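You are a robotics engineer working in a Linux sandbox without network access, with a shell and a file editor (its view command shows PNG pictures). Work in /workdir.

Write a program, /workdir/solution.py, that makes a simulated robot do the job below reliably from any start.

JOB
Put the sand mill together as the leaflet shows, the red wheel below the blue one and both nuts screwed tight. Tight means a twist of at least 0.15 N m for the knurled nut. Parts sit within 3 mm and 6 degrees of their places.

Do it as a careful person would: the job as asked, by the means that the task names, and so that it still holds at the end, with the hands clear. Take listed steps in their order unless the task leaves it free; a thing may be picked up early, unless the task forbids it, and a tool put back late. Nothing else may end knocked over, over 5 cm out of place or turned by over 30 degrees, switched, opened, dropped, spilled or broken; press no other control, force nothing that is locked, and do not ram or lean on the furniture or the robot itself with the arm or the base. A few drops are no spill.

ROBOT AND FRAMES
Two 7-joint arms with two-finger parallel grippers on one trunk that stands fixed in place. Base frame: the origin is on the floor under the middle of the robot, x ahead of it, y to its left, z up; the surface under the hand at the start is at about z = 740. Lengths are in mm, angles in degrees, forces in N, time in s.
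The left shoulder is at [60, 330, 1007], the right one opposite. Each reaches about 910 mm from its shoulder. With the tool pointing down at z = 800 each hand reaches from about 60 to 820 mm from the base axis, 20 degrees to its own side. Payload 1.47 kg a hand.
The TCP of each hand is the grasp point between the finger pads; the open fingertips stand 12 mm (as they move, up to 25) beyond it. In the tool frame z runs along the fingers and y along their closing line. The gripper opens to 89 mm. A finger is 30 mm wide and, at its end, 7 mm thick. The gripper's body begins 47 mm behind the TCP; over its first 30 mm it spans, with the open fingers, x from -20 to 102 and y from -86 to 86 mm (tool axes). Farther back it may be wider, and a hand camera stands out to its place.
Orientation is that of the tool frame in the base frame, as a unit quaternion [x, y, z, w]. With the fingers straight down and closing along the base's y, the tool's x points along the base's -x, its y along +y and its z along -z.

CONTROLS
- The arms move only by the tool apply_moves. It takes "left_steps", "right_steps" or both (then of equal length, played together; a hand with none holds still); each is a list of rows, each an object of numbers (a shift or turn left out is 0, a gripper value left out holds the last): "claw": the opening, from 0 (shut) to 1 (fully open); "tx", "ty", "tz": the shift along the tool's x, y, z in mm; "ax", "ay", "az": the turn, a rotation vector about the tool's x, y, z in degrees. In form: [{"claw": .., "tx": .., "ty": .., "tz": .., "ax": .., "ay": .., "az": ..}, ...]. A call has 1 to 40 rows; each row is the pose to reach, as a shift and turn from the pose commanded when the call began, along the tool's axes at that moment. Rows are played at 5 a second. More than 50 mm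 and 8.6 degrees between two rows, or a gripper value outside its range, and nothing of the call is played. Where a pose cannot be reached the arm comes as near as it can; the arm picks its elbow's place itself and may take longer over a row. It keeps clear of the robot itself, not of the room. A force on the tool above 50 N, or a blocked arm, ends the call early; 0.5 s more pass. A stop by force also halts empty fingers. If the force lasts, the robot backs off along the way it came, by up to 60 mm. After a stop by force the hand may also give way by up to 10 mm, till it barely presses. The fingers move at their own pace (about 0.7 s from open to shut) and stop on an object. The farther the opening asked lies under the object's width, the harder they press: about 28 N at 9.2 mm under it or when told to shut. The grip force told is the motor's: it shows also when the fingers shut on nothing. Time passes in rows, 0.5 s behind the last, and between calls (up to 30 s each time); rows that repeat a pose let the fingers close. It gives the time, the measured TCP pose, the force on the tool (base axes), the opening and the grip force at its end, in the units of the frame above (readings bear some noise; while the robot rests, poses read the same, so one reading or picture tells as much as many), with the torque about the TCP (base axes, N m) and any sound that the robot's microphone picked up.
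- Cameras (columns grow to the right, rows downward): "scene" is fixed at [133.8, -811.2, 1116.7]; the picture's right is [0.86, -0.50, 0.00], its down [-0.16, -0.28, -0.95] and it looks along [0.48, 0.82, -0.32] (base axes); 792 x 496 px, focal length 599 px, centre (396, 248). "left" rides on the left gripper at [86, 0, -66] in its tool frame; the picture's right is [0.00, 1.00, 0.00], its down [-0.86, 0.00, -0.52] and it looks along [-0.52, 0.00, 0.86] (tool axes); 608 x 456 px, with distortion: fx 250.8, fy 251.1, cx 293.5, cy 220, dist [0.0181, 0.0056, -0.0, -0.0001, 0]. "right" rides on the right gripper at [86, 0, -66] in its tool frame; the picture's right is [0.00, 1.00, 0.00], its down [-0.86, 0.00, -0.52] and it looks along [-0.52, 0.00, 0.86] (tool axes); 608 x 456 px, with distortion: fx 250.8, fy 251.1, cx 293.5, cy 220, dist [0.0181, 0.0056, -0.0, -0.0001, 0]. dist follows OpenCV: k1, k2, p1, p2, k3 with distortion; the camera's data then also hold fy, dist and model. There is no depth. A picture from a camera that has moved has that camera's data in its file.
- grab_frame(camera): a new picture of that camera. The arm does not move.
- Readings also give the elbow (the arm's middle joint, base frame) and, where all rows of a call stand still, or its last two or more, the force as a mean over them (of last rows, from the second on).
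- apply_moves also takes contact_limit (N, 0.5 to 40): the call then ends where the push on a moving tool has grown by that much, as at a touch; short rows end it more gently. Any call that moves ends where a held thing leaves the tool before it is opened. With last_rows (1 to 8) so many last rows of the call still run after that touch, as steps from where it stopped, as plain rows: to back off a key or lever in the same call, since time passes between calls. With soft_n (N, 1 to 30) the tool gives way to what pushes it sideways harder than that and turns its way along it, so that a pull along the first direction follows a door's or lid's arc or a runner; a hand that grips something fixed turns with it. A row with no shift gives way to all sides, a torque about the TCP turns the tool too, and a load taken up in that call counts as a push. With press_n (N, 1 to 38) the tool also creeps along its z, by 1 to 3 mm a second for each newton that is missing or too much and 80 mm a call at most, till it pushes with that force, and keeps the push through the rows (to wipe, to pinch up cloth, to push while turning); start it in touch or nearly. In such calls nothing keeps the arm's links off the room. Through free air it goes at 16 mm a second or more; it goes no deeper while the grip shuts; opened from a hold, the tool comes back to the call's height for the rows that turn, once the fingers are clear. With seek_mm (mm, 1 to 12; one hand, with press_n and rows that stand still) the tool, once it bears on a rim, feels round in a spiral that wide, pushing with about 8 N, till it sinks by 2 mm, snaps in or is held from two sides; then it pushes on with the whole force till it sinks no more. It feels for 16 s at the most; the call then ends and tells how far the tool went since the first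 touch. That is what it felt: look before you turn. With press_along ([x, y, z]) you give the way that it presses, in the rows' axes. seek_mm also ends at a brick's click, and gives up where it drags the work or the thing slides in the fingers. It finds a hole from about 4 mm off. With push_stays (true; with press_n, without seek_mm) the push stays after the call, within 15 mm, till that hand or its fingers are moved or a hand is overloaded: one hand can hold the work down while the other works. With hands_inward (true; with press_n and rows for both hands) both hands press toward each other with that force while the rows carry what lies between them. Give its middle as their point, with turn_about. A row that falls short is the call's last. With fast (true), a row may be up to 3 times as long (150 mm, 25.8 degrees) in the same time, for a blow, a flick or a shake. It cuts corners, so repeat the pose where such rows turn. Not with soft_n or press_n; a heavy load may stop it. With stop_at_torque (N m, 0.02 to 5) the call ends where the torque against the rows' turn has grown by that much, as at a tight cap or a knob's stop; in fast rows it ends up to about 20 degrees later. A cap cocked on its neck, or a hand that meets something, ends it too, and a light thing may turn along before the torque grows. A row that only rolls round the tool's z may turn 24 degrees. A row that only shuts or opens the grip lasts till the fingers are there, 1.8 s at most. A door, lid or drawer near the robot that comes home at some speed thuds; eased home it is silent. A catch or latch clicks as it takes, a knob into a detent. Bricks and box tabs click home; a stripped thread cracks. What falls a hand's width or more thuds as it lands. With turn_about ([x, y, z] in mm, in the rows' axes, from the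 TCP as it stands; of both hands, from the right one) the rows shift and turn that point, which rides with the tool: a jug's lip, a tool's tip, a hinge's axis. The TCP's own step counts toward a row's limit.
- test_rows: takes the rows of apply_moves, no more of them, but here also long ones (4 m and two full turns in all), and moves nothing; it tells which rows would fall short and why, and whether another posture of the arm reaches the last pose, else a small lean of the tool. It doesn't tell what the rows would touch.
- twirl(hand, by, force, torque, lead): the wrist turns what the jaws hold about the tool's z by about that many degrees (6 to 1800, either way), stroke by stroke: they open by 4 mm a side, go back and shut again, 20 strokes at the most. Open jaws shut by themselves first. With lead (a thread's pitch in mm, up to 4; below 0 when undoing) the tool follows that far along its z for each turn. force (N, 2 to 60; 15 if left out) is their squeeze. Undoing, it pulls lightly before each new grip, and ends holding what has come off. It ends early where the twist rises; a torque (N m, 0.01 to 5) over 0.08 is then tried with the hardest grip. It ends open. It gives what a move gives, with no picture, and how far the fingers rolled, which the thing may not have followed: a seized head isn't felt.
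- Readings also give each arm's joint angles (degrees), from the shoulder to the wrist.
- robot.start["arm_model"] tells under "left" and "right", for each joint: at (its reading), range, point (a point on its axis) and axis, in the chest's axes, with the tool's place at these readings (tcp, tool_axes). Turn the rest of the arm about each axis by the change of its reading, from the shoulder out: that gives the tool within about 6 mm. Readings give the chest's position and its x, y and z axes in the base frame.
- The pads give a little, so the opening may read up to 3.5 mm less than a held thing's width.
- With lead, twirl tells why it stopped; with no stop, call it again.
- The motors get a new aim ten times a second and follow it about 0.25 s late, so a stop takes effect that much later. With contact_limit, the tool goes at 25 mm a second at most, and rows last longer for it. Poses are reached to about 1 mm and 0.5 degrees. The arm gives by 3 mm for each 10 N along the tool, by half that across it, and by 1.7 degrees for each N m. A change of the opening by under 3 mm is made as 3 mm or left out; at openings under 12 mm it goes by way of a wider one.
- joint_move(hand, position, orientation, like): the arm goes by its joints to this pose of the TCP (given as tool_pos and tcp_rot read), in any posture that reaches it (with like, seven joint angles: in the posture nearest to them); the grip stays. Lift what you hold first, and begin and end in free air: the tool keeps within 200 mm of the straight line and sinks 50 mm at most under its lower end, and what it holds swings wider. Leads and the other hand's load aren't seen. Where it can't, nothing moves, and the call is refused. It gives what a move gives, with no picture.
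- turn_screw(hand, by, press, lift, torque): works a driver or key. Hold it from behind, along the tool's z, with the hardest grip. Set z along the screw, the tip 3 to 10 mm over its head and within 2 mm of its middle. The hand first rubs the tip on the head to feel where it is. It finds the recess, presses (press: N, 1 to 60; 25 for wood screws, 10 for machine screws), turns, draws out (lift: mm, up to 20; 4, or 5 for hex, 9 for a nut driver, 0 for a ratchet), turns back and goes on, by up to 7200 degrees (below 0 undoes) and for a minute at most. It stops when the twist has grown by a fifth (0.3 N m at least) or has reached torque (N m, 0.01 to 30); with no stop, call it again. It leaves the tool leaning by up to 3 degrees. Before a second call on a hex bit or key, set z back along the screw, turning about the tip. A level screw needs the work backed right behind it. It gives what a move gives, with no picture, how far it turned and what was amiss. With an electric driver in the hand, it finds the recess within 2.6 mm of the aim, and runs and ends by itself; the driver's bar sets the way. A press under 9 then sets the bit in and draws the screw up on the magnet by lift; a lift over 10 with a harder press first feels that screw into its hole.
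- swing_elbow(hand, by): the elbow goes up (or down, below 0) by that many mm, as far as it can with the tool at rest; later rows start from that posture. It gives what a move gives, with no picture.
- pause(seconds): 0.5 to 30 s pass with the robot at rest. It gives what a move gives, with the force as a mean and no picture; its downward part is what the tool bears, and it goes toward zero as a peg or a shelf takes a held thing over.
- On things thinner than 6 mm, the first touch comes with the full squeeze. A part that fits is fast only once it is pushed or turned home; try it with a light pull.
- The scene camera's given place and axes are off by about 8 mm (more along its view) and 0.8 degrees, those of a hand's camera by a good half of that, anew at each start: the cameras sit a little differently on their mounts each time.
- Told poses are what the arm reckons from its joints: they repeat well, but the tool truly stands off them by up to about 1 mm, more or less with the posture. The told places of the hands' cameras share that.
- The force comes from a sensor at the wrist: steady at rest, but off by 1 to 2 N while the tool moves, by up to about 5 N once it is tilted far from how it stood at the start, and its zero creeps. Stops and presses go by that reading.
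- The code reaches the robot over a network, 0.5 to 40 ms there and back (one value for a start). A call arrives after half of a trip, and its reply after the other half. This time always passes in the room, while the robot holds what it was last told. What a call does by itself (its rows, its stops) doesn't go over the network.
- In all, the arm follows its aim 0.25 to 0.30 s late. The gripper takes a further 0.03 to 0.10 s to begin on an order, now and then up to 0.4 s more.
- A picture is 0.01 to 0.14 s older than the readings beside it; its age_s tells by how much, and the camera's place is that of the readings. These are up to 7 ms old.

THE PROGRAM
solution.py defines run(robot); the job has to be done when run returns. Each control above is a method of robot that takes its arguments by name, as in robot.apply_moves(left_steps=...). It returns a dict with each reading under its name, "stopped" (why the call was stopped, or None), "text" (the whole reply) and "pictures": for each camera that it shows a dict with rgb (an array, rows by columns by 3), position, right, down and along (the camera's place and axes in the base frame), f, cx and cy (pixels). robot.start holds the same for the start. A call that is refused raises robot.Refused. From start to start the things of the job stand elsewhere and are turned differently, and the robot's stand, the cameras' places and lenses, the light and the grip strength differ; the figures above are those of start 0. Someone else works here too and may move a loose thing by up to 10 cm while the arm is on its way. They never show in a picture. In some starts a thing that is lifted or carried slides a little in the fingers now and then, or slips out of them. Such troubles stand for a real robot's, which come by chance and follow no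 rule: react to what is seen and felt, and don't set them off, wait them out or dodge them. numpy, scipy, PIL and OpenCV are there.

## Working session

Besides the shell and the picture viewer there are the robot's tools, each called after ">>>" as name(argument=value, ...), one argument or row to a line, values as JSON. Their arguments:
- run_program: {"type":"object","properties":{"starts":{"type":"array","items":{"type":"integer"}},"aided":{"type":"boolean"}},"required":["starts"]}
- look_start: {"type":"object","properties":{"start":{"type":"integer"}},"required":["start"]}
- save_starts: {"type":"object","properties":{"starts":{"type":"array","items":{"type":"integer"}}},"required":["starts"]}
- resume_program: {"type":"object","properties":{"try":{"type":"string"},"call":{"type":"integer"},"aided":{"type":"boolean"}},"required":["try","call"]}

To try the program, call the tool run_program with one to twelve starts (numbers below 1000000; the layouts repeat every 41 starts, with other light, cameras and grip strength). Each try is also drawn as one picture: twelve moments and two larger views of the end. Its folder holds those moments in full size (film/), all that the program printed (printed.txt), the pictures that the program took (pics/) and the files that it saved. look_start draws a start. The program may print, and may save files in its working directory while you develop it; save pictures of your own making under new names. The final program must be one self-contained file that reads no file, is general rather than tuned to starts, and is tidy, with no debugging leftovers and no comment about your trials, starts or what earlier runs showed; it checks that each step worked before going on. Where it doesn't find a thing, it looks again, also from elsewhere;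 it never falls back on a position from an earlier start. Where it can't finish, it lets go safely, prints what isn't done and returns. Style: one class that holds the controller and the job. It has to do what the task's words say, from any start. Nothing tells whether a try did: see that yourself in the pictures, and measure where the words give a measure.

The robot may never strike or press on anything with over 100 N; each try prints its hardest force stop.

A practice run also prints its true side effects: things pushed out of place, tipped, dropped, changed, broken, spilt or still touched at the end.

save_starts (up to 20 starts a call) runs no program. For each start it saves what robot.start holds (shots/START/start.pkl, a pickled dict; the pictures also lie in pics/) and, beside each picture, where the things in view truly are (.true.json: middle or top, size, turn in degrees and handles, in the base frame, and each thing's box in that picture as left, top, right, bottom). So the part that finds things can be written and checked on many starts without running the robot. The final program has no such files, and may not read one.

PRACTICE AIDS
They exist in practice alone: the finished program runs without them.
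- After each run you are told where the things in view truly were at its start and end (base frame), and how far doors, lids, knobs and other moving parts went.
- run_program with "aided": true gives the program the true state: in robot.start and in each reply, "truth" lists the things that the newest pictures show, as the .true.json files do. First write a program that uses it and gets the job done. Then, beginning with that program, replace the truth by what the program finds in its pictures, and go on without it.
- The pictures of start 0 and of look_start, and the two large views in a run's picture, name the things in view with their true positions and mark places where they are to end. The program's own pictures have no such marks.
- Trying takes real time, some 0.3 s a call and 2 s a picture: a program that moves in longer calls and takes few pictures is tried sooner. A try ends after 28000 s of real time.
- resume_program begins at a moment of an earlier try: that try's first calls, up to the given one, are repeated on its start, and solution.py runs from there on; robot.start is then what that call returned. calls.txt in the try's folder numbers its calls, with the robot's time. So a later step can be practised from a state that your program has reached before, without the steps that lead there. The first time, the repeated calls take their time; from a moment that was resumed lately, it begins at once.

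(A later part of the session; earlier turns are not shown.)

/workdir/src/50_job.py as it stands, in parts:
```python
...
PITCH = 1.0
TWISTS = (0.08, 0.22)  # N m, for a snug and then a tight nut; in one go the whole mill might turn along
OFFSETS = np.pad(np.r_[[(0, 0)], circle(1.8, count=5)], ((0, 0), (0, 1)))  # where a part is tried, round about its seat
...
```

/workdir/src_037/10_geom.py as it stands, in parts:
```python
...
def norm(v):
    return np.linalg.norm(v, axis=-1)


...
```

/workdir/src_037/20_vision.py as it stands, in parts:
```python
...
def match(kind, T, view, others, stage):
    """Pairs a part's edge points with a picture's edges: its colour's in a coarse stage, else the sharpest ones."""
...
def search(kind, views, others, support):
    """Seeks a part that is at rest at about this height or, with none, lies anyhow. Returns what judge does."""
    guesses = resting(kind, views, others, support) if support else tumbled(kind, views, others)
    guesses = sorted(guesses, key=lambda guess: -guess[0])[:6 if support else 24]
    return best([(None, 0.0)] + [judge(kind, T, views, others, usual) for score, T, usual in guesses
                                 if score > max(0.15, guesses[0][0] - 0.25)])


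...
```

>>> resume_program(
  try="044_start159",
  call=258,
  aided=true,
)

```text
start 159: the program ran to its end; ended at 1007 s after 105 calls; force stops 0; side effects: mill nut0 is still touched; picture: runs/050_start159/film.png
truly, at the start (base frame, mm): mill base middle [637.0, -63.0, 751.0], turned -4.0 degrees; catch tub middle [783.0, -402.0, 755.0], turned 41.0 degrees; mill side middle [642.0, 215.0, 847.0], turned -90.0 degrees; mill side middle [642.0, 145.0, 847.0], turned -90.0 degrees; paddle wheel middle [515.0, 110.0, 768.0], turned -8.0 degrees; paddle wheel middle [420.0, -14.0, 768.0], turned -46.0 degrees; mill bridge middle [570.0, -298.0, 763.0], turned -81.0 degrees; mill funnel middle [679.0, -240.0, 771.0], turned 12.0 degrees; mill sieve middle [403.0, -250.0, 750.0], turned 104.0 degrees; knurled nut middle [853.0, -250.0, 746.0], turned 68.0 degrees; knurled nut middle [629.0, -480.0, 746.0], turned 85.0 degrees
truly, at the end (base frame, mm): mill base middle [576.0, -48.0, 751.0], turned -4.0 degrees; catch tub middle [575.0, -58.0, 772.0], turned -4.0 degrees; mill side middle [618.0, -52.0, 847.0], turned -5.0 degrees; mill side middle [535.0, -46.0, 847.0], turned -5.0 degrees; paddle wheel middle [574.0, -78.0, 824.0], turned 176.0 degrees; paddle wheel middle [576.0, -36.0, 884.0], turned -4.0 degrees; mill bridge middle [577.0, -31.0, 932.0], turned -4.0 degrees; mill funnel middle [679.0, -240.0, 771.0], turned 12.0 degrees; mill sieve middle [403.0, -250.0, 750.0], turned 104.0 degrees; knurled nut middle [538.0, -10.0, 943.0], turned 19.0 degrees; leaflet middle [919.0, 54.0, 873.0], turned -111.0 degrees
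[537.7, -11.4, 966.4] None
as left 24.0
again 11.0 28.0
again 1.0 24.0
again 1.0 21.0
again 1.0 17.0
loose 56.0 snug 40.0 tight 25.0 10.0
loose 73.0 snug 40.0 tight 25.0 10.0
loose 80.0 snug 41.0 tight 24.0 1.0
loose 89.0 snug 40.0 tight 24.0 10.0
loose 96.0 snug 40.0 tight 22.0 9.0
loose 103.0 snug 32.0 tight 23.0 1.0
61:0.01 59:0.01 57:0.00 55:0.01 53:0.01 51:0.02 49:0.03 47:0.03 45:0.04 43:0.05 41:0.07 40:0.07 38:0.09 36:0.09 34:0.12 33:0.13 31:0.17 29:0.18 28:0.18 26:0.19 24:0.21 23:0.22
```

```bash
cd /workdir && sed -i 's/TWISTS = (0.08, 0.22)/TWISTS = (0.08, 0.24)/' src/50_job.py && ./build.sh
```

```text
1899 solution.py
```

>>> run_program(
  starts=[169,170,171,172,173,174,175,176,177,178,179,180],
)

```text
start 169: the program ran to its end; ended at 763 s after 271 calls; force stops 0; side effects: none; picture: runs/051_start169/film.png
truly, at the start (base frame, mm): mill base middle [464.0, 119.0, 751.0], turned -91.0 degrees; catch tub middle [392.0, -154.0, 755.0], turned 7.0 degrees; mill side middle [542.0, 315.0, 847.0], turned -90.0 degrees; mill side middle [542.0, 245.0, 847.0], turned -90.0 degrees; paddle wheel middle [305.0, 369.0, 768.0], turned -87.0 degrees; paddle wheel middle [411.0, 290.0, 779.0], turned -90.0 degrees; mill bridge middle [470.0, -160.0, 763.0], turned -87.0 degrees; mill funnel middle [592.0, -35.0, 771.0], turned 26.0 degrees; mill sieve middle [378.0, -371.0, 750.0], turned 126.0 degrees; knurled nut middle [323.0, -238.0, 746.0], turned -44.0 degrees; knurled nut middle [395.0, -21.0, 746.0], turned 153.0 degrees
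truly, at the end (base frame, mm): mill base middle [467.0, 123.0, 751.0], turned -91.0 degrees; catch tub middle [458.0, 124.0, 772.0], turned 179.0 degrees; mill side middle [466.0, 82.0, 848.0], turned -91.0 degrees; mill side middle [467.0, 164.0, 847.0], turned -91.0 degrees; paddle wheel middle [437.0, 123.0, 824.0], turned 89.0 degrees; paddle wheel middle [480.0, 122.0, 884.0], turned -91.0 degrees; mill bridge middle [485.0, 122.0, 932.0], turned -91.0 degrees; mill funnel middle [470.0, 122.0, 954.0], turned 39.0 degrees; mill sieve middle [470.0, 123.0, 986.0], turned 53.0 degrees; knurled nut middle [504.0, 163.0, 943.0], turned -1.0 degrees; knurled nut middle [502.0, 81.0, 943.0], turned 25.0 degrees
The sand mill is built, and both nuts are tight.
t 762.6 cpu 59 pics 67

start 170: the program ran to its end; ended at 807 s after 299 calls; force stops 0; side effects: none; picture: runs/051_start170/film.png
truly, at the start (base frame, mm): mill base middle [527.0, 35.0, 751.0], turned 73.0 degrees; catch tub middle [534.0, -219.0, 755.0], turned 127.0 degrees; mill side middle [692.0, 315.0, 847.0], turned -90.0 degrees; mill side middle [692.0, 245.0, 847.0], turned -90.0 degrees; paddle wheel middle [557.0, 395.0, 768.0], turned -178.0 degrees; paddle wheel middle [489.0, 193.0, 768.0], turned -17.0 degrees; mill bridge middle [625.0, -151.0, 763.0], turned -87.0 degrees; mill funnel middle [682.0, -18.0, 771.0], turned -101.0 degrees; mill sieve middle [484.0, -357.0, 750.0], turned -162.0 degrees; knurled nut middle [788.0, 84.0, 746.0], turned 97.0 degrees; knurled nut middle [768.0, -2.0, 746.0], turned -1.0 degrees
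truly, at the end (base frame, mm): mill base middle [529.0, 32.0, 751.0], turned 73.0 degrees; mill side middle [542.0, 71.0, 848.0], turned 73.0 degrees; mill side middle [518.0, -8.0, 848.0], turned 73.0 degrees; paddle wheel middle [558.0, 23.0, 824.0], turned 74.0 degrees; paddle wheel middle [517.0, 35.0, 884.0], turned -106.0 degrees; mill bridge middle [513.0, 38.0, 932.0], turned 74.0 degrees; mill funnel middle [527.0, 34.0, 954.0], turned -119.0 degrees; mill sieve middle [527.0, 34.0, 986.0], turned -64.0 degrees; knurled nut middle [484.0, 3.0, 943.0], turned 44.0 degrees; knurled nut middle [507.0, 82.0, 943.0], turned 90.0 degrees
The sand mill is built, and both nuts are tight.
t 807.1 cpu 72 pics 73

start 171: the program ran to its end; ended at 829 s after 300 calls; force stops 0; side effects: none; picture: runs/051_start171/film.png
truly, at the start (base frame, mm): mill base middle [680.0, 50.0, 751.0], turned 46.0 degrees; catch tub middle [807.0, -339.0, 755.0], turned -29.0 degrees; mill side middle [692.0, 265.0, 847.0], turned -90.0 degrees; mill side middle [692.0, 195.0, 847.0], turned -90.0 degrees; paddle wheel middle [438.0, 185.0, 768.0], turned -67.0 degrees; paddle wheel middle [475.0, 322.0, 768.0], turned -115.0 degrees; mill bridge middle [620.0, -210.0, 763.0], turned -87.0 degrees; mill funnel middle [457.0, -159.0, 771.0], turned -73.0 degrees; mill sieve middle [523.0, -43.0, 750.0], turned -2.0 degrees; knurled nut middle [535.0, -126.0, 746.0], turned -44.0 degrees; knurled nut middle [692.0, -123.0, 746.0], turned 59.0 degrees
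truly, at the end (base frame, mm): mill base middle [625.0, 22.0, 751.0], turned 46.0 degrees; catch tub middle [633.0, 15.0, 772.0], turned -44.0 degrees; mill side middle [654.0, 51.0, 848.0], turned 46.0 degrees; mill side middle [597.0, -8.0, 848.0], turned 46.0 degrees; paddle wheel middle [647.0, 1.0, 824.0], turned -134.0 degrees; paddle wheel middle [615.0, 30.0, 884.0], turned -134.0 degrees; mill bridge middle [613.0, 33.0, 932.0], turned 46.0 degrees; mill funnel middle [624.0, 23.0, 954.0], turned 54.0 degrees; mill sieve middle [624.0, 23.0, 986.0], turned -33.0 degrees; knurled nut middle [627.0, 76.0, 943.0], turned -165.0 degrees; knurled nut middle [571.0, 17.0, 943.0], turned 74.0 degrees
The sand mill is built, and both nuts are tight.
t 828.6 cpu 68 pics 72

start 172: the program ran to its end; ended at 837 s after 300 calls; force stops 0; side effects: none; picture: runs/051_start172/film.png
truly, at the start (base frame, mm): mill base middle [572.0, 65.0, 751.0], turned -169.0 degrees; catch tub middle [445.0, -178.0, 755.0], turned 110.0 degrees; mill side middle [642.0, 265.0, 847.0], turned -90.0 degrees; mill side middle [642.0, 195.0, 847.0], turned -90.0 degrees; paddle wheel middle [401.0, 8.0, 768.0], turned 48.0 degrees; paddle wheel middle [406.0, 330.0, 772.0], turned 70.0 degrees; mill bridge middle [564.0, -245.0, 763.0], turned -90.0 degrees; mill funnel middle [789.0, -294.0, 771.0], turned -89.0 degrees; mill sieve middle [557.0, -101.0, 750.0], turned -22.0 degrees; knurled nut middle [416.0, -372.0, 746.0], turned -109.0 degrees; knurled nut middle [659.0, -401.0, 746.0], turned 160.0 degrees
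truly, at the end (base frame, mm): mill base middle [568.0, 66.0, 751.0], turned -169.0 degrees; catch tub middle [565.0, 77.0, 772.0], turned 101.0 degrees; mill side middle [528.0, 59.0, 847.0], turned -169.0 degrees; mill side middle [609.0, 76.0, 847.0], turned -169.0 degrees; paddle wheel middle [562.0, 96.0, 824.0], turned -168.0 degrees; paddle wheel middle [570.0, 54.0, 884.0], turned 12.0 degrees; mill bridge middle [572.0, 50.0, 932.0], turned -169.0 degrees; mill funnel middle [569.0, 65.0, 954.0], turned 0.0 degrees; mill sieve middle [569.0, 65.0, 986.0], turned -68.0 degrees; knurled nut middle [616.0, 40.0, 943.0], turned -112.0 degrees; knurled nut middle [535.0, 23.0, 943.0], turned 165.0 degrees
The sand mill is built, and both nuts are tight.
t 837.1 cpu 69 pics 73

start 173: the program ran to its end; ended at 860 s after 340 calls; force stops 0; side effects: none; picture: runs/051_start173/film.png
truly, at the start (base frame, mm): mill base middle [520.0, 140.0, 751.0], turned 96.0 degrees; catch tub middle [665.0, 117.0, 755.0], turned -158.0 degrees; mill side middle [642.0, 365.0, 847.0], turned -90.0 degrees; mill side middle [642.0, 295.0, 847.0], turned -90.0 degrees; paddle wheel middle [439.0, 340.0, 779.0], turned -90.0 degrees; paddle wheel middle [511.0, 340.0, 779.0], turned -90.0 degrees; mill bridge middle [575.0, -137.0, 762.0], turned -83.0 degrees; mill funnel middle [496.0, -338.0, 771.0], turned -3.0 degrees; mill sieve middle [487.0, -253.0, 750.0], turned -64.0 degrees; knurled nut middle [694.0, -75.0, 746.0], turned 86.0 degrees; knurled nut middle [476.0, -29.0, 746.0], turned -31.0 degrees
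truly, at the end (base frame, mm): mill base middle [516.0, 142.0, 751.0], turned 95.0 degrees; mill side middle [513.0, 183.0, 848.0], turned 95.0 degrees; mill side middle [521.0, 101.0, 848.0], turned 95.0 degrees; paddle wheel middle [547.0, 145.0, 824.0], turned -85.0 degrees; paddle wheel middle [504.0, 141.0, 884.0], turned -85.0 degrees; mill bridge middle [500.0, 141.0, 932.0], turned 96.0 degrees; mill funnel middle [514.0, 142.0, 954.0], turned -44.0 degrees; mill sieve middle [515.0, 141.0, 986.0], turned 16.0 degrees; knurled nut middle [477.0, 179.0, 943.0], turned 99.0 degrees; knurled nut middle [485.0, 98.0, 943.0], turned -11.0 degrees
Setback: the tub has slipped out of the fingers
Setback: the sieve has slipped out of the fingers
The sand mill is built, and both nuts are tight.
t 860.3 cpu 65 pics 94

start 174: the program ran to its end; ended at 791 s after 290 calls; force stops 0; side effects: none; picture: runs/051_start174/film.png
truly, at the start (base frame, mm): mill base middle [596.0, 147.0, 751.0], turned 103.0 degrees; catch tub middle [738.0, -159.0, 755.0], turned -100.0 degrees; mill side middle [692.0, 365.0, 847.0], turned -90.0 degrees; mill side middle [692.0, 295.0, 847.0], turned -90.0 degrees; paddle wheel middle [752.0, 145.0, 768.0], turned -100.0 degrees; paddle wheel middle [441.0, 458.0, 768.0], turned 20.0 degrees; mill bridge middle [625.0, -101.0, 763.0], turned -85.0 degrees; mill funnel middle [461.0, -29.0, 771.0], turned 140.0 degrees; mill sieve middle [528.0, -225.0, 750.0], turned 135.0 degrees; knurled nut middle [622.0, -318.0, 746.0], turned 134.0 degrees; knurled nut middle [426.0, -206.0, 746.0], turned -89.0 degrees
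truly, at the end (base frame, mm): mill base middle [593.0, 144.0, 751.0], turned 102.0 degrees; catch tub middle [603.0, 145.0, 772.0], turned -78.0 degrees; mill side middle [585.0, 184.0, 847.0], turned 102.0 degrees; mill side middle [603.0, 103.0, 847.0], turned 102.0 degrees; paddle wheel middle [623.0, 149.0, 824.0], turned -77.0 degrees; paddle wheel middle [581.0, 140.0, 884.0], turned -77.0 degrees; mill bridge middle [577.0, 141.0, 932.0], turned 102.0 degrees; mill funnel middle [592.0, 144.0, 954.0], turned 82.0 degrees; mill sieve middle [592.0, 144.0, 986.0], turned -125.0 degrees; knurled nut middle [549.0, 177.0, 943.0], turned -9.0 degrees; knurled nut middle [567.0, 96.0, 943.0], turned 47.0 degrees
The sand mill is built, and both nuts are tight.
t 791.0 cpu 58 pics 72

start 175: the program ran to its end; ended at 966 s after 517 calls; force stops 0; side effects: mill low on the floor; picture: runs/051_start175/film.png
truly, at the start (base frame, mm): mill base middle [555.0, 79.0, 751.0], turned -90.0 degrees; catch tub middle [645.0, -87.0, 755.0], turned -27.0 degrees; mill side middle [592.0, 315.0, 847.0], turned -90.0 degrees; mill side middle [592.0, 245.0, 847.0], turned -90.0 degrees; paddle wheel middle [421.0, 395.0, 768.0], turned -179.0 degrees; paddle wheel middle [344.0, -22.0, 768.0], turned -49.0 degrees; mill bridge middle [520.0, -160.0, 763.0], turned -87.0 degrees; mill funnel middle [385.0, -236.0, 771.0], turned -45.0 degrees; mill sieve middle [399.0, -395.0, 750.0], turned -166.0 degrees; knurled nut middle [375.0, -121.0, 746.0], turned 87.0 degrees; knurled nut middle [563.0, -57.0, 746.0], turned 8.0 degrees
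truly, at the end (base frame, mm): mill base middle [552.0, 81.0, 751.0], turned -90.0 degrees; catch tub middle [540.0, 82.0, 772.0], turned -90.0 degrees; mill side middle [551.0, 40.0, 847.0], turned -90.0 degrees; mill side middle [551.0, 123.0, 847.0], turned -90.0 degrees; paddle wheel middle [344.0, -22.0, 768.0], turned -49.0 degrees; mill bridge middle [520.0, -160.0, 763.0], turned -87.0 degrees; mill funnel middle [385.0, -236.0, 771.0], turned -45.0 degrees; mill sieve middle [399.0, -395.0, 750.0], turned -166.0 degrees; knurled nut middle [375.0, -121.0, 746.0], turned 87.0 degrees; knurled nut middle [563.0, -57.0, 746.0], turned 8.0 degrees
Setback: the red wheel has slipped out of the fingers
Setback: the red wheel can't be found
Setback: the red wheel can't be found
Setback: the red wheel can't be found
Setback: the red wheel can't be found
Setback: the red wheel can't be found
Setback: the red wheel can't be found
Setback: the red wheel can't be found
Setback: the red wheel can't be found
Setback: the red wheel can't be found
Not in place: red wheel, blue wheel, bridge, nut 1, nut 2, funnel, sieve
t 965.7 cpu 140 pics 213

start 176: the program ran to its end; ended at 981 s after 381 calls; force stops 0; side effects: none; picture: runs/051_start176/film.png
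truly, at the start (base frame, mm): mill base middle [521.0, 60.0, 751.0], turned -160.0 degrees; catch tub middle [712.0, -254.0, 755.0], turned 94.0 degrees; mill side middle [692.0, 315.0, 847.0], turned -90.0 degrees; mill side middle [692.0, 245.0, 847.0], turned -90.0 degrees; paddle wheel middle [689.0, 127.0, 768.0], turned 0.0 degrees; paddle wheel middle [625.0, 404.0, 768.0], turned 77.0 degrees; mill bridge middle [622.0, -167.0, 763.0], turned -85.0 degrees; mill funnel middle [451.0, -344.0, 771.0], turned 14.0 degrees; mill sieve middle [520.0, -121.0, 750.0], turned 56.0 degrees; knurled nut middle [689.0, -105.0, 746.0], turned -6.0 degrees; knurled nut middle [645.0, -365.0, 746.0], turned -14.0 degrees
truly, at the end (base frame, mm): mill base middle [525.0, 59.0, 751.0], turned -160.0 degrees; catch tub middle [522.0, 69.0, 772.0], turned 110.0 degrees; mill side middle [486.0, 46.0, 848.0], turned -160.0 degrees; mill side middle [563.0, 75.0, 847.0], turned -160.0 degrees; paddle wheel middle [515.0, 88.0, 824.0], turned 20.0 degrees; paddle wheel middle [530.0, 48.0, 884.0], turned -160.0 degrees; mill bridge middle [530.0, 44.0, 932.0], turned -159.0 degrees; mill funnel middle [525.0, 58.0, 954.0], turned -137.0 degrees; mill sieve middle [526.0, 58.0, 986.0], turned 162.0 degrees; knurled nut middle [575.0, 40.0, 943.0], turned -4.0 degrees; knurled nut middle [499.0, 12.0, 943.0], turned 118.0 degrees
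Setback: the red wheel has slipped out of the fingers
Setback: the nut 2 has slipped out of the fingers
Setback: the nut 2 has slipped out of the fingers
The sand mill is built, and both nuts are tight.
t 980.6 cpu 91 pics 102

start 177: the program ran to its end; ended at 926 s after 364 calls; force stops 0; side effects: none; picture: runs/051_start177/film.png
truly, at the start (base frame, mm): mill base middle [696.0, 112.0, 751.0], turned -95.0 degrees; catch tub middle [471.0, -121.0, 755.0], turned -51.0 degrees; mill side middle [692.0, 315.0, 847.0], turned -90.0 degrees; mill side middle [692.0, 245.0, 847.0], turned -90.0 degrees; paddle wheel middle [440.0, 175.0, 768.0], turned -60.0 degrees; paddle wheel middle [631.0, 383.0, 768.0], turned -17.0 degrees; mill bridge middle [620.0, -160.0, 763.0], turned -87.0 degrees; mill funnel middle [530.0, -20.0, 771.0], turned -12.0 degrees; mill sieve middle [779.0, -173.0, 750.0], turned -63.0 degrees; knurled nut middle [697.0, -57.0, 746.0], turned 11.0 degrees; knurled nut middle [491.0, -264.0, 746.0], turned -49.0 degrees
truly, at the end (base frame, mm): mill base middle [627.0, 118.0, 751.0], turned -95.0 degrees; catch tub middle [617.0, 118.0, 772.0], turned 175.0 degrees; mill side middle [623.0, 77.0, 847.0], turned -95.0 degrees; mill side middle [629.0, 160.0, 847.0], turned -95.0 degrees; paddle wheel middle [597.0, 120.0, 824.0], turned 86.0 degrees; paddle wheel middle [639.0, 118.0, 884.0], turned -94.0 degrees; mill bridge middle [643.0, 116.0, 932.0], turned -93.0 degrees; mill funnel middle [628.0, 117.0, 954.0], turned 56.0 degrees; mill sieve middle [628.0, 117.0, 986.0], turned -39.0 degrees; knurled nut middle [659.0, 74.0, 943.0], turned -76.0 degrees; knurled nut middle [665.0, 157.0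, 943.0], turned -58.0 degrees
Setback: the funnel isn't where it was
The sand mill is built, and both nuts are tight.
t 925.9 cpu 73 pics 92

start 178: the program ran to its end; ended at 814 s after 304 calls; force stops 0; side effects: none; picture: runs/051_start178/film.png
truly, at the start (base frame, mm): mill base middle [617.0, 0.0, 751.0], turned -172.0 degrees; catch tub middle [450.0, -80.0, 755.0], turned -67.0 degrees; mill side middle [642.0, 265.0, 847.0], turned -90.0 degrees; mill side middle [642.0, 195.0, 847.0], turned -90.0 degrees; paddle wheel middle [634.0, 111.0, 768.0], turned 12.0 degrees; paddle wheel middle [414.0, 132.0, 768.0], turned -26.0 degrees; mill bridge middle [565.0, -200.0, 763.0], turned -90.0 degrees; mill funnel middle [487.0, -377.0, 759.0], turned -81.0 degrees; mill sieve middle [486.0, -244.0, 750.0], turned 96.0 degrees; knurled nut middle [682.0, -119.0, 746.0], turned -117.0 degrees; knurled nut middle [748.0, 77.0, 746.0], turned 78.0 degrees
truly, at the end (base frame, mm): mill base middle [603.0, 3.0, 751.0], turned -172.0 degrees; catch tub middle [602.0, 14.0, 772.0], turned -82.0 degrees; mill side middle [562.0, -2.0, 847.0], turned -173.0 degrees; mill side middle [644.0, 9.0, 847.0], turned -172.0 degrees; paddle wheel middle [599.0, 33.0, 824.0], turned 8.0 degrees; paddle wheel middle [605.0, -10.0, 884.0], turned 8.0 degrees; mill bridge middle [606.0, -14.0, 932.0], turned -172.0 degrees; mill funnel middle [604.0, 0.0, 954.0], turned -129.0 degrees; mill sieve middle [604.0, 0.0, 986.0], turned 149.0 degrees; knurled nut middle [649.0, -27.0, 943.0], turned -108.0 degrees; knurled nut middle [567.0, -38.0, 943.0], turned 30.0 degrees
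The sand mill is built, and both nuts are tight.
t 814.2 cpu 63 pics 72

start 179: the program ran to its end; ended at 767 s after 271 calls; force stops 0; side effects: none; picture: runs/051_start179/film.png
truly, at the start (base frame, mm): mill base middle [585.0, -45.0, 751.0], turned 77.0 degrees; catch tub middle [512.0, -493.0, 755.0], turned -15.0 degrees; mill side middle [592.0, 215.0, 847.0], turned -90.0 degrees; mill side middle [592.0, 145.0, 847.0], turned -90.0 degrees; paddle wheel middle [362.0, 30.0, 768.0], turned 37.0 degrees; paddle wheel middle [555.0, 298.0, 768.0], turned -121.0 degrees; mill bridge middle [520.0, -260.0, 763.0], turned -87.0 degrees; mill funnel middle [404.0, -281.0, 771.0], turned 125.0 degrees; mill sieve middle [387.0, -395.0, 750.0], turned 40.0 degrees; knurled nut middle [379.0, -198.0, 746.0], turned -54.0 degrees; knurled nut middle [654.0, -338.0, 746.0], turned -67.0 degrees
truly, at the end (base frame, mm): mill base middle [583.0, -43.0, 751.0], turned 77.0 degrees; catch tub middle [593.0, -44.0, 772.0], turned -13.0 degrees; mill side middle [593.0, -2.0, 847.0], turned 76.0 degrees; mill side middle [575.0, -83.0, 847.0], turned 77.0 degrees; paddle wheel middle [613.0, -49.0, 824.0], turned -103.0 degrees; paddle wheel middle [571.0, -40.0, 884.0], turned -103.0 degrees; mill bridge middle [567.0, -38.0, 932.0], turned 77.0 degrees; mill funnel middle [582.0, -41.0, 954.0], turned 110.0 degrees; mill sieve middle [582.0, -41.0, 986.0], turned -108.0 degrees; knurled nut middle [558.0, 6.0, 943.0], turned 37.0 degrees; knurled nut middle [539.0, -75.0, 943.0], turned -164.0 degrees
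The sand mill is built, and both nuts are tight.
t 767.2 cpu 61 pics 67

start 180: the program ran to its end; ended at 855 s after 329 calls; force stops 0; side effects: none; picture: runs/051_start180/film.png
truly, at the start (base frame, mm): mill base middle [585.0, -37.0, 751.0], turned -141.0 degrees; catch tub middle [517.0, -473.0, 755.0], turned 12.0 degrees; mill side middle [642.0, 215.0, 847.0], turned -90.0 degrees; mill side middle [642.0, 145.0, 847.0], turned -90.0 degrees; paddle wheel middle [410.0, -57.0, 768.0], turned -62.0 degrees; paddle wheel middle [617.0, 300.0, 768.0], turned -133.0 degrees; mill bridge middle [573.0, -270.0, 763.0], turned -87.0 degrees; mill funnel middle [742.0, -373.0, 771.0], turned 91.0 degrees; mill sieve middle [441.0, -363.0, 750.0], turned 54.0 degrees; knurled nut middle [741.0, 54.0, 746.0], turned -110.0 degrees; knurled nut middle [725.0, -10.0, 746.0], turned 4.0 degrees
truly, at the end (base frame, mm): mill base middle [590.0, -36.0, 751.0], turned -141.0 degrees; mill side middle [557.0, -61.0, 848.0], turned -142.0 degrees; mill side middle [621.0, -9.0, 848.0], turned -142.0 degrees; paddle wheel middle [571.0, -13.0, 824.0], turned 39.0 degrees; paddle wheel middle [597.0, -46.0, 884.0], turned 39.0 degrees; mill bridge middle [600.0, -49.0, 932.0], turned -142.0 degrees; mill funnel middle [591.0, -37.0, 954.0], turned 42.0 degrees; mill sieve middle [591.0, -37.0, 986.0], turned -127.0 degrees; knurled nut middle [580.0, -90.0, 943.0], turned -110.0 degrees; knurled nut middle [644.0, -38.0, 943.0], turned 74.0 degrees
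The sand mill is built, and both nuts are tight.
t 855.4 cpu 73 pics 76
```

```bash
cd /workdir && grep -B22 -m1 "SETBACK" runs/051_start175/log.txt | cut -c1-280; grep -A6 -m1 "SETBACK" runs/051_start175/log.txt | cut -c1-280; grep -B12 -m1 "SETBACK" runs/051_start176/log.txt | cut -c1-280
```

```text
  #101 178.8s cpu29 apply_moves l n6  pos[571.4, 40.1, 977.5] q[29, 23, 1, 85, 0, 72, -60] F[-0.3, 0.6, -0.8] M[-0.09, -0.04, -0.01] w74.2/0.1  miss[-0.5   0.5   0.18][ 0.08 -0.08  0.  ]
  #102 look left v30 view-aim [-0.5   0.5   0.18] [ 0.01  0.09 -0.09]
  mill [ 0.32 -0.88 -0.03 -0.02  0.01 -0.14] 0.97
   follow 0.96 0.96 [-0.03  0.17 -0.01]
  placed side 2 [ 0.27  0.02 -0.01] 0.24 0.96
plan red wheel left 5.58 [420.47 395.48 802.84 125.46 128.63  -0.48] [514.32  81.32 858.51   0.16 170.    -0.01] True
  #103 181.4s cpu31 apply_moves l n2  pos[571.4, 40.2, 977.1] q[29, 23, 1, 85, 0, 72, -60] F[-0.1, 0.1, -0.2] M[-0.02, -0.02, 0.0] w41.3/0.0  miss[-0.5   0.6  -0.22][ 0. -0. -0.]
  #104 182.6s cpu31 joint_move l n0  pos[510.7, 74.3, 1017.1] q[28, 8, 1, 99, 0, 73, -60] F[-0.3, 0.5, -0.3] M[-0.06, -0.05, -0.01] w41.3/0.1  miss[-0.33  0.12 -0.22][-0.08 -0.08  0.  ]
  #105 186.1s cpu31 joint_move l n0  pos[419.9, 396.5, 858.0] q[-7, -10, -4, 147, 0, 43, 81] F[-0.1, 0.2, -0.1] M[-0.03, -0.02, -0.01] w41.3/0.1  miss[-0.56  0.6   0.16][-0.13 -0.08  0.03]
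  #106 look left v31 view-aim [-0.56  0.6   0.16] [-0.22  0.06 -0.03]
   follow 0.84 0.84 [ 0.54 -0.04  0.03]
  sight [ 0.54 -0.04  0.03] [-0.   -0.02  0.05] 0.84
  #107 187.0s cpu31 apply_moves l n1  pos[421.1, 395.5, 858.0] q[-7, -10, -4, 147, 0, 43, 81] F[-0.1, 0.1, 0.0] M[-0.03, -0.03, 0.0] w41.3/0.0  miss[ 0.13 -0.37  0.13][-0.13 -0.06 -0.02]
  #108 191.3s cpu31 apply_moves l n19 {'contact_limit': 6} pos[421.0, 395.7, 802.8] q[-7, -1, -4, 150, 1, 32, 80] F[-0.1, 0.2, -0.2] M[-0.03, -0.01, 0.0] w41.3/0.1  miss[ 0.    0.25 -0.07][-0.21  0.02 -0.1 ]
  #109 192.5s cpu31 apply_moves l n2  pos[421.0, 395.7, 802.9] q[-7, -1, -4, 150, 1, 32, 80] F[-0.2, 0.2, 0.2] M[-0.04, 0.0, 0.0] w32.6/24.2  miss[0.   0.25 0.03][-0.21  0.02 -0.1 ]
  #110 193.9s cpu31 apply_moves l n4  pos[420.4, 395.8, 849.4] q[-7, -9, -4, 148, 0, 41, 81] F[0.1, 0.3, -0.8] M[-0.05, 0.02, -0.01] w32.6/24.2  miss[-0.6   0.35  0.53][-0.21  0.02 -0.1 ]
  #111 look left v32 view-aim [-0.6   0.35  0.53] [-0.21  0.14 -0.19]
   follow 0.88 0.88 [ 0.03 -0.35 -0.09]
  grip [-0.33  0.03  0.1   0.01 -0.03 -0.01]
plan red wheel left 4.96 [421.   395.45 848.87 125.4  128.67  -0.46] [513.98  81.29 858.54   0.17 170.03   0.01] True
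  #112 201.8s cpu35 joint_move l n0  pos[465.7, 195.9, 916.8] q[16, -4, 6, 130, -9, 55, -79] F[-0.5, -0.7, 0.1] M[0.05, -0.06, -0.01] w21.1/0.1 stopped (left hand): the held thing left the tool; the commanded pose is now the measured one
     TEXT ['heard: thud', 'stopped (left hand): the held thing left the tool; the commanded pose is now the measured one']
SETBACK the red wheel has slipped out of the fingers
SETBACK the red wheel has slipped out of the fingers
  #113 202.9s cpu35 pause l n0 {'seconds': 0.5} pos[466.1, 197.1, 916.9] q[15, -4, 6, 130, -9, 55, -79] F[-0.3, 0.3, -0.1] M[-0.04, -0.05, -0.01] w21.1/0.2 
  #114 208.1s cpu35 joint_move l n0  pos[400.8, 400.3, 1070.4] q[-15, -26, 2, 124, 1, 81, 147] F[-0.1, 0.1, -0.4] M[-0.01, -0.02, 0.0] w21.1/0.0 
     TEXT ['heard: thud'] miss[0.8 0.3 0.4][-0.15 -0.21 -0.15]
  #115 look left v33 view-aim [0.8 0.3 0.4] [-0.18 -0.02 -0.29]
  #116 209.8s cpu35 joint_move l n0  pos[540.0, 400.2, 1070.1] q[-9, 1, 0, 99, 0, 80, 102] F[-0.3, 0.2, -0.4] M[-0.04, -0.05, 0.0] w21.1/0.1  miss[0.  0.2 0.1][ 0.09 -0.07 -0.05]
  #117 look left v34 view-aim [0.  0.2 0.1] [ 0.05  0.1  -0.09]
plan red wheel left 5.58 [ 688.41  126.58  802.84 -126.6  -127.79   -0.18] [513.11  93.51 858.51  98.16 140.73  -8.59] True
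  #110 201.9s cpu32 apply_moves l n2  pos[493.0, 27.1, 977.6] q[31, 11, 4, 102, -1, 67, -124] F[-0.1, -0.2, 0.3] M[0.04, -0.02, 0.0] w41.2/0.1  miss[-0.78  0.45 -0.02][-0.09 -0.13  0.  ]
  #111 207.3s cpu32 joint_move l n0  pos[622.0, 148.0, 1008.1] q[20, 23, -3, 80, 1, 77, 108] F[-0.4, -0.2, 0.2] M[0.04, -0.07, 0.0] w41.2/0.1  miss[0.19 0.01 0.26][-0.17 -0.   -0.21]
  #112 208.5s cpu32 joint_move l n0  pos[688.7, 126.4, 858.4] q[18, 44, 0, 71, 0, 65, 108] F[0.2, -0.3, -0.4] M[0.06, 0.02, -0.02] w41.2/0.0  miss[ 0.29 -0.02  0.56][-0.08  0.08 -0.37]
  #113 look left v31 view-aim [ 0.29 -0.02  0.56] [-0.08  0.08 -0.45]
   follow 0.95 0.95 [-0.23  1.52 -0.06]
  sight [-0.23  1.52 -0.06] [ 0.    0.   -0.07] 0.95
  #114 209.4s cpu32 apply_moves l n1  pos[688.8, 128.0, 858.2] q[18, 44, 0, 71, 0, 65, 108] F[-0.2, 0.0, 0.6] M[0.0, -0.04, -0.02] w41.2/0.0  miss[0.62 0.07 0.42][-0.17 -0.   -0.14]
  #115 213.8s cpu32 apply_moves l n19 {'contact_limit': 6} pos[688.6, 128.0, 803.0] q[18, 48, 0, 74, 0, 58, 108] F[0.0, 0.0, 0.5] M[0.01, -0.01, 0.0] w41.2/0.0  miss[ 0.43 -0.09  0.22][-0.17 -0.   -0.14]
  #116 215.0s cpu32 apply_moves l n2  pos[688.5, 128.1, 802.8] q[18, 48, 0, 74, 0, 58, 108] F[-0.2, 0.0, 0.5] M[0.03, -0.02, 0.0] w32.8/20.7  miss[0.33 0.01 0.02][-0.17 -0.   -0.3 ]
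  #117 216.2s cpu32 apply_moves l n4  pos[688.6, 128.1, 850.1] q[18, 44, -1, 72, 0, 64, 108] F[0.0, -0.1, 0.3] M[0.02, 0.03, 0.01] w21.2/0.0 stopped in row 4 (left hand): the held thing left the tool; the commanded pose is now the measured one
     TEXT ['stopped in row 4 (left hand): the held thing left the tool; the commanded pose is now the measured one']
SETBACK the red wheel has slipped out of the fingers
```

View /workdir/runs/051_start175/film.png

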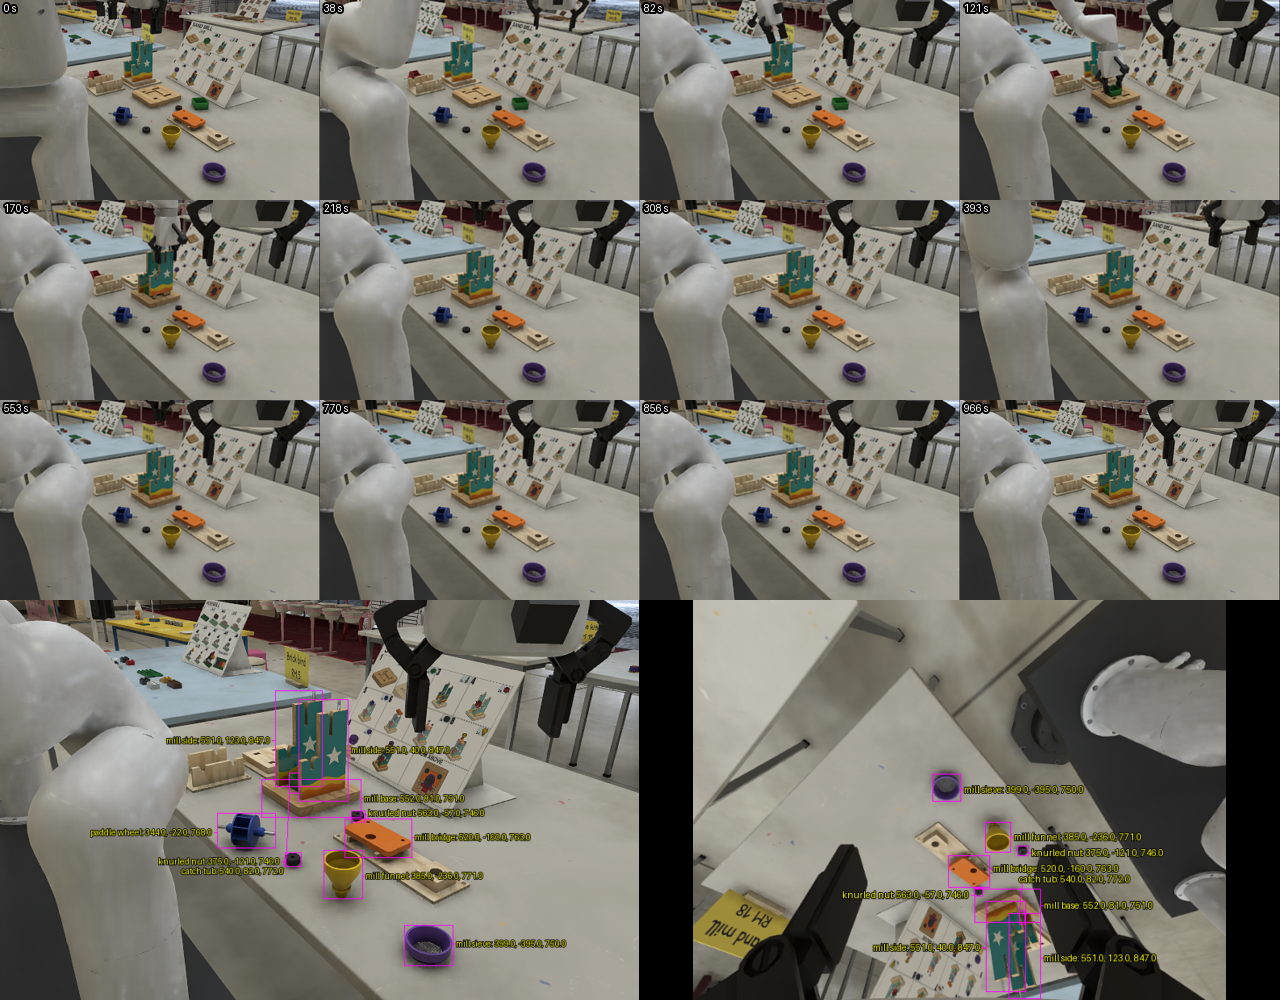

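```bash
cd /workdir && cat src/40_plans.py
```

```text
# ---------------------------------------------------------------- plans

LIFT = 25.0  # how far a part is lifted, beyond its entry, before it is carried


def standoff(hold, seated):
    """The step from a hold back to where the fingers are clear of the part: before it's taken, or once seated."""
    return pose((0, 0, -max(hold.depth, 35 if seated else 55)))


def spiral(radius):
    """Level shifts that wind outward to this radius and come back to the middle."""
    shares = np.linspace(0, 1, 36) ** 0.7
    ways = np.c_[np.cos(19 * shares), np.sin(19 * shares), 0 * shares]
    return np.r_[radius * shares[:, None] * ways, np.zeros((3, 3))]


def tipped(seat, shift, tilt):
    """The tub's pose over its seat, shifted toward one corner along both sides, and with that corner lowest."""
    corner = pose((27, 27, 0))
    return nudged(seat, np.r_[shift, shift, 0, tilt * unit(np.array([-1, 1, 0]))], seat @ corner)


def aimed(point, away, leans):
    """Poses of a tool that points at a point from so far away, from above and leaning from all sides."""
    return np.array([pose(point) @ turn @ rot_y(lean) @ pose((0, 0, away)) @ DOWN
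                     for lean in leans for turn in spun(range(0, 360, 20))])


def escape(points, others, ground):
    """The level shift that takes these points best away from the other things, and not beyond the outline `ground`."""
    def worth(shift):
        inside = cv2.pointPolygonTest(ground, tuple((points.mean(0) + shift)[:2]), True)
        return sum(clearance(points + share * shift, others, 30.0).min() for share in (0.2, 0.5, 1)) + min(inside, 40)

    return max(np.pad(circle(45), ((0, 0), (0, 1))), key=worth)


def toil(arm, tools, opening, obstacles):
    """How hard each of these poses of the tool is for the arm: infinite if it is out of reach or doesn't keep clear."""
    q, strain = inverse(arm, tools)
    gaps = room(arm, q, gripper(opening), obstacles)
    cramp = 0.3 * norm(np.maximum(1 - gaps / 6, 0)) + 0.2 * np.maximum(1 - gaps[:, PADS:].min(1) / 25, 0)
    return np.where(gaps.min(1) > 0.7, strain / 2 + cramp, np.inf)


def hidden(tools, points, others):
    """For poses of the tool, whether one of the things stands between its camera and a point that goes with each."""
    sight = np.linspace(points, (tools @ MOUNT)[..., :3, 3], 12)[2:]
    return (clearance(sight.reshape(-1, 3), others) < 6).reshape(sight.shape[:-1]).any(0)


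def effort(arm, kind, T, holds, others, seated):
    """For each hold on a part at T: how hard it is for the arm (infinite if it can't be), and the easiest twin."""
    twins = T @ kind.twins
    tools = twins[:, None] @ np.array([hold.tool for hold in holds])
    clear = tools @ np.array([standoff(hold, seated) for hold in holds])
    tilt = angle_between(tools[..., :3, 2], -UP)
    steepest = 4 if seated and kind.screwed else 72
    cost = np.where(tilt < steepest, (tilt / 35) ** 2 + [hold.cost for hold in holds], np.inf)
    if not seated:
        cost += 3 * hidden(clear, (tools @ (0, 0, 15, 1))[..., :3], others)
    for width, wide in {(hold.width, hold.open) for hold in holds}:
        for poses, opening, obstacles in ((tools, width, others), (tools, wide, others + [(kind.form, T)]),
                                          (clear, wide, others),
                                          (shifted(tools, (kind.entry + LIFT) * UP), width, others)):
            live = np.isfinite(cost) & [hold.width == width for hold in holds]
            if live.any():
                cost[live] += toil(arm, poses[live], opening, obstacles)
    return cost.min(0), twins[cost.argmin(0)]


def plan(arms, kind, start, seat, stops, others, held, whim):
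    """The first leg of a part's easiest way from pose `start` to its seat, if need be by way of stops on the table.

    With no seat, any stop is the goal. `whim` lets chance choose among ways that are nearly as easy.
    Returns the whole way's effort, the hand and the hold, the part's poses (as twins) at the leg's two ends and
    whether the leg ends in the seat; None if there is no way.
    """
    holds = kind.holds + ([held.hold] if held else [])
    poses = [start] + stops + ([] if seat is None else [seat])
    tables = [[effort(arms[hand], kind, T, holds, others, T is seat) for hand in HANDS] for T in poses]
    cost = np.array([[table[0] for table in row] for row in tables])
    cost += whim * np.random.random(cost.shape)
    if held:
        cost[:, :, -1] += np.where(np.arange(2) == HANDS.index(held.hand), 0, np.inf)
        cost[0, :, :-1], cost[0, HANDS.index(held.hand), -1] = np.inf, 0
    legs = (cost[:, None] + cost).reshape(len(poses), len(poses), -1) + 4
    if held:
        legs[1:, 1:, len(holds) - 1::len(holds)] = np.inf
    goals = range(1, len(poses)) if seat is None else [len(poses) - 1]
    total, before, _ = dijkstra(legs.min(2), indices=goals, return_predecessors=True, min_only=True)
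    if np.isinf(total[0]):
        return None
    end = before[0]
    side, k = divmod(legs[0, end].argmin(), len(holds))
    return Record(effort=total[0], hand=HANDS[side], hold=holds[k],
                  start=tables[0][side][1][k], end=tables[end][side][1][k], seated=poses[end] is seat)


def table_grid(ground):
    """Points on the table, of which only the part within the outline `ground` is known."""
    grid = np.array([(x, y, TABLE) for x in np.arange(300, 800, 10.0) for y in np.arange(-400, 400, 10.0)])
    return grid, np.array([cv2.pointPolygonTest(ground, tuple(point[:2]), True) for point in grid])


def table_stops(kind, rests, ground, others):
    """Poses in which a part could be set down, on a few free places that both hands reach."""
    grid, inside = table_grid(ground)
    gaps = np.minimum(clearance(grid + 4 * UP, others, 110.0), clearance(grid + 45 * UP, others, 110.0))
    worth = np.where(inside > 0, gaps - 0.15 * norm((grid - (470, 0, TABLE)) * (1, 1.5, 0)), -np.inf)
    stops = []
    for _ in range(3):
        place = grid[worth.argmax()]
        worth[norm(grid - place) < 90] = -np.inf
        for rest in rests:
            step = 360 if kind.round and abs(rest[2, 2]) > 0.99 else 40 if kind.period == 360 else 30
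            stops += [shifted(turn @ rest, place) for turn in spun(range(0, kind.period, step))]
    return [T for T in stops if clearance(put(T, kind.form.cloud), others).min() > 12]


def strain_at(arms, kit, bases):
    """For each pose of the base, how strained the arms would be over the seats that leave them least choice."""
    def strain(name, hands, twin=EYE):
        kind = kit[name.split()[0]]
        tools = raised(bases @ STEPS[name][0] @ twin, kind.entry + LIFT + 10) @ kind.holds[0].tool
        return np.min([inverse(arms[hand], tools @ turn)[1] for hand in hands for turn in spun((0, 180))], 0)

    return np.max([strain("side 1", ["left"]), strain("side 2", ["left"]), strain("red wheel", HANDS, rot_z(190)),
                   strain("nut 1", HANDS), strain("nut 2", HANDS)], 0)


def brushes(base, B, shift, things, margin=6.0):
    """Whether a shift takes the base within that margin of the things, and nearer to them than it stands."""
    points = put(B, [(x, y, z) for x, y in thinned(base.form.edges[:, :2], 12) for z in (-19, -3)])
    gaps = [clearance(points + step, things).min() for step in np.linspace(0, shift, int(norm(shift) / 25) + 2)]
    return min(gaps) < min(gaps[0] - 1, margin)


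def workplace(arms, kit, B, ground, fixtures, loose):
    """The shortest shift of the base that brings all seats in reach, with fewest loose parts in its way; or None."""
    grid, inside = table_grid(ground)
    shifts = (grid - B[:3, 3]) * (1, 1, 0)
    shifts = shifts[(norm(shifts) < 200) & (inside > 20)]
    strain = strain_at(arms, kit, shifted(np.tile(B, (len(shifts), 1, 1)), shifts))
    cost = norm(shifts) + 60 * strain
    shift, least = None, np.inf
    for k in np.argsort(cost):
        if cost[k] >= least:
            break
        if not brushes(kit["base"], B, shifts[k], fixtures, 8.0):
            total = cost[k] + 40 * sum(brushes(kit["base"], B, shifts[k], [thing]) for thing in loose)
            if total < least:
                shift, least = shifts[k], total
    return shift


def route(arm, start, q_start, goal, balls, obstacles, margin, scattered):
    """Poses that lead clear of everything to the goal: the shortest way by the joints over poses in free air, or None.

    So many `scattered` poses are tried round each end, too.
    """
    nodes = [start, goal]
    for end in (start, goal):
        inward = unit((arm.points[0] - end[:3, 3]) * (1, 1, 0))
        nodes += [shifted(end, up * UP + back * inward) for up in (40, 90, 150, 220, 300) for back in (0, 70, 170)]
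        nodes += [backed(end, by) for by in (60, 130)]
        nodes += [nudged(end, x, pose(end[:3, 3]))
                  for x in np.random.normal((0, 0, 50, 0, 0, 0), (70, 70, 50, 10, 10, 15), (scattered, 6))]
    nodes += [pose((x, arm.side * y, 1150), (0, 0, yaw)) @ DOWN
              for x, y in ((350, 430), (400, 100)) for yaw in (-90, 90, 180)]
    nodes = np.array(nodes)
    q, strain = inverse(arm, nodes)
    if np.isinf(strain[1]):
        return None
    q[0], strain[0] = q_start, 0
    usable = np.isfinite(strain) & ((room(arm, q, balls, obstacles).min(1) > 2) | (np.arange(len(q)) < 2))
    nodes, q = nodes[usable], q[usable]

    def free(q):
        """The tool's places, and its clearance from the things and its height over the table."""
        T = forward(arm, q)[0]
        lowest = (placed(balls, T)[..., 2] - balls[:, 3]).min(1)
        return T[:, :3, 3], np.c_[room(arm, q, balls, obstacles).min(1), lowest - TABLE]

    ends, spare = free(q[:2])
    lengths = np.abs(q[:, None] - q) @ (1, 1, 1, 1, 0.6, 0.6, 0.3) + 6
    clear = set()
    while True:
        total, before = dijkstra(lengths, indices=1, return_predecessors=True)
        if np.isinf(total[0]):
            return None
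        path = [0]
        while path[-1] != 1:
            path.append(before[path[-1]])
        for a, b in (leg for leg in zip(path, path[1:]) if leg not in clear):
            places, gaps = free(sweep(arm, q[a], q[b]))
            need = np.minimum((spare - 2 + 0.3 * norm(places[:, None] - ends)[..., None]).min(1), (margin, 75))
            if (norm(places - np.linspace(places[0], places[-1], len(places))).max() > 150
                    or places[:, 2].min() < places[[0, -1], 2].min() - 35 or (gaps < need).any()):
                lengths[a, b] = lengths[b, a] = np.inf
                break
            clear.add((a, b))
        else:
            return list(nodes[path[1:]])
```

```bash
cd /workdir && cat > dev/slips.py <<'EOF'
import glob, re, sys
import numpy as np
for f in sorted(glob.glob('/workdir/runs/0*_start*/log.txt')):
    run = f.split('/')[-2]
    if int(run[:3]) not in (20, 21, 22, 23, 24, 33, 34, 35, 36, 44, 51) and int(run[:3]) < 52:
        continue
    L = open(f).read().splitlines()
    for i, l in enumerate(L):
        if l.startswith('SETBACK') and 'slipped' in l:
            calls = [x for x in L[:i] if re.match(r'\s+#\d+ [\d.]+s', x)]
            last = calls[-1]
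            k = max(j for j, x in enumerate(calls) if re.search(r'w[\d.]+/[0-5]\.', x) and j < len(calls) - 1 and x.split()[4] == last.split()[4])
            grip = calls[k + 1]
            P = lambda s: np.array(eval(re.search(r'pos(\[[^\]]*\])', s).group(1)))
            t = lambda s: float(s.split()[1][:-1])
            name = l.split('the ')[1].split(' has')[0]
            found = [x for x in L[i:] if x.startswith(('found ' + name, 'close ' + name))][:1]
            pos = re.findall(r'-?\d+\.\d*', found[0].split('[')[1])[:2] if found and '[' in found[0] else None
            moved = None if pos is None else round(float(np.linalg.norm(np.array(pos, float) - P(last)[:2])))
            print(f"{run:13s} {name:10s} {last.split()[3]:11s} calls {len(calls) - k - 2:2d} dt {t(last) - t(grip):5.1f} from grip {np.round(P(last) - P(grip))} at {np.round(P(last))} found {pos} {moved} {found and found[0].split()[-1]}")
EOF
python3 dev/slips.py; ls -d runs/0{20,21,22,23,24,33,34,35,36,44,51}_start* | wc -l
```

```text
021_start36   blue wheel apply_moves calls  1 dt   1.7 from grip [-0. -1. 66.] at [419. -15. 867.] found ['487.03', '44.52'] 90 0.87
021_start5    tub        joint_move  calls 185 dt 419.7 from grip [ 95. -66. 289.] at [ 486. -222. 1064.] found ['474.86', '-494.'] 273 0.77
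021_start7    side 2     joint_move  calls 430 dt 999.8 from grip [-330.  226.  177.] at [ 380.  490. 1102.] found None None []
022_start3    nut 1      joint_move  calls  2 dt   4.8 from grip [-18. -10.  51.] at [771.  16. 822.] found ['786.51', '23.37'] 17 1.0
023_start6    red wheel  joint_move  calls  2 dt   6.4 from grip [  13. -213.  166.] at [570. 182. 969.] found ['552.15', '108.09'] 76 0.43
023_start7    side 2     joint_move  calls  2 dt   3.1 from grip [-1. -8. 50.] at [711. 257. 958.] found None None 0.0
024_start11   bridge     joint_move  calls  2 dt   3.0 from grip [-47.  49. 266.] at [ 473. -111. 1041.] found ['418.91', '-104.91'] 54 0.88
024_start12   tub        apply_moves calls  1 dt   1.3 from grip [ 0.  0. 30.] at [ 712. -254.  804.] found None None []
024_start12   bridge     apply_moves calls  1 dt   1.3 from grip [ 0. -0. 44.] at [ 621. -167.  821.] found None None []
024_start12   sieve      apply_moves calls  0 dt   0.0 from grip [0. 0. 0.] at [ 468. -172.  804.] found None None []
033_start5    nut 1      joint_move  calls  2 dt   4.5 from grip [140. 256. 215.] at [463.  18. 982.] found ['570.8', '-1.36'] 110 0.83
034_start129  side 1     joint_move  calls  2 dt   3.6 from grip [-25. -51.  58.] at [687. 194. 964.] found ['684.48', '163.86'] 30 0.83
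034_start129  blue wheel apply_moves calls  1 dt   1.4 from grip [ 0. -0. 58.] at [490. 192. 861.] found ['512.54', '187.06'] 24 0.89
034_start129  nut 1      joint_move  calls  3 dt   5.6 from grip [ -1.  -0. 126.] at [787.  85. 896.] found ['751.11', '69.36'] 39 1.0
035_start125  blue wheel joint_move  calls  2 dt   5.0 from grip [  0.  -0. 223.] at [ 552.  103. 1026.] found None None 0.0
035_start143  nut 1      joint_move  calls  3 dt   7.2 from grip [-134.  -24.  179.] at [597. -49. 950.] found ['547.48', '-12.86'] 62 0.81
036_start153  sieve      apply_moves calls  1 dt   1.2 from grip [-1. -0. 34.] at [ 380. -249.  808.] found None None []
036_start155  blue wheel apply_moves calls  1 dt   1.6 from grip [-0.  0. 54.] at [584. 466. 857.] found ['703.97', '475.72'] 120 0.73
044_start164  nut 2      joint_move  calls  3 dt   8.2 from grip [-331.  -25.  155.] at [429. -45. 925.] found ['503.41', '-43.27'] 75 0.9
051_start173  tub        joint_move  calls  0 dt   0.0 from grip [0. 0. 0.] at [665. 117. 804.] found None None []
051_start173  sieve      joint_move  calls  2 dt   3.6 from grip [36. 79. 92.] at [ 522. -174.  865.] found ['481.69', '-214.13'] 57 0.84
051_start175  red wheel  joint_move  calls  2 dt   9.3 from grip [  45. -200.  114.] at [466. 196. 917.] found None None 0.0
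051_start176  red wheel  apply_moves calls  1 dt   1.2 from grip [ 0.  0. 47.] at [689. 128. 850.] found ['657.12', '126.97'] 32 0.79
051_start176  nut 2      joint_move  calls  3 dt   4.6 from grip [-78. 288. 204.] at [567. -76. 971.] found ['696.55', '-152.89'] 151 0.85
051_start176  nut 2      joint_move  calls  3 dt  13.7 from grip [ 3. 79. 73.] at [702. -91. 838.] found ['652.15', '-37.42'] 73 1.0
101
```

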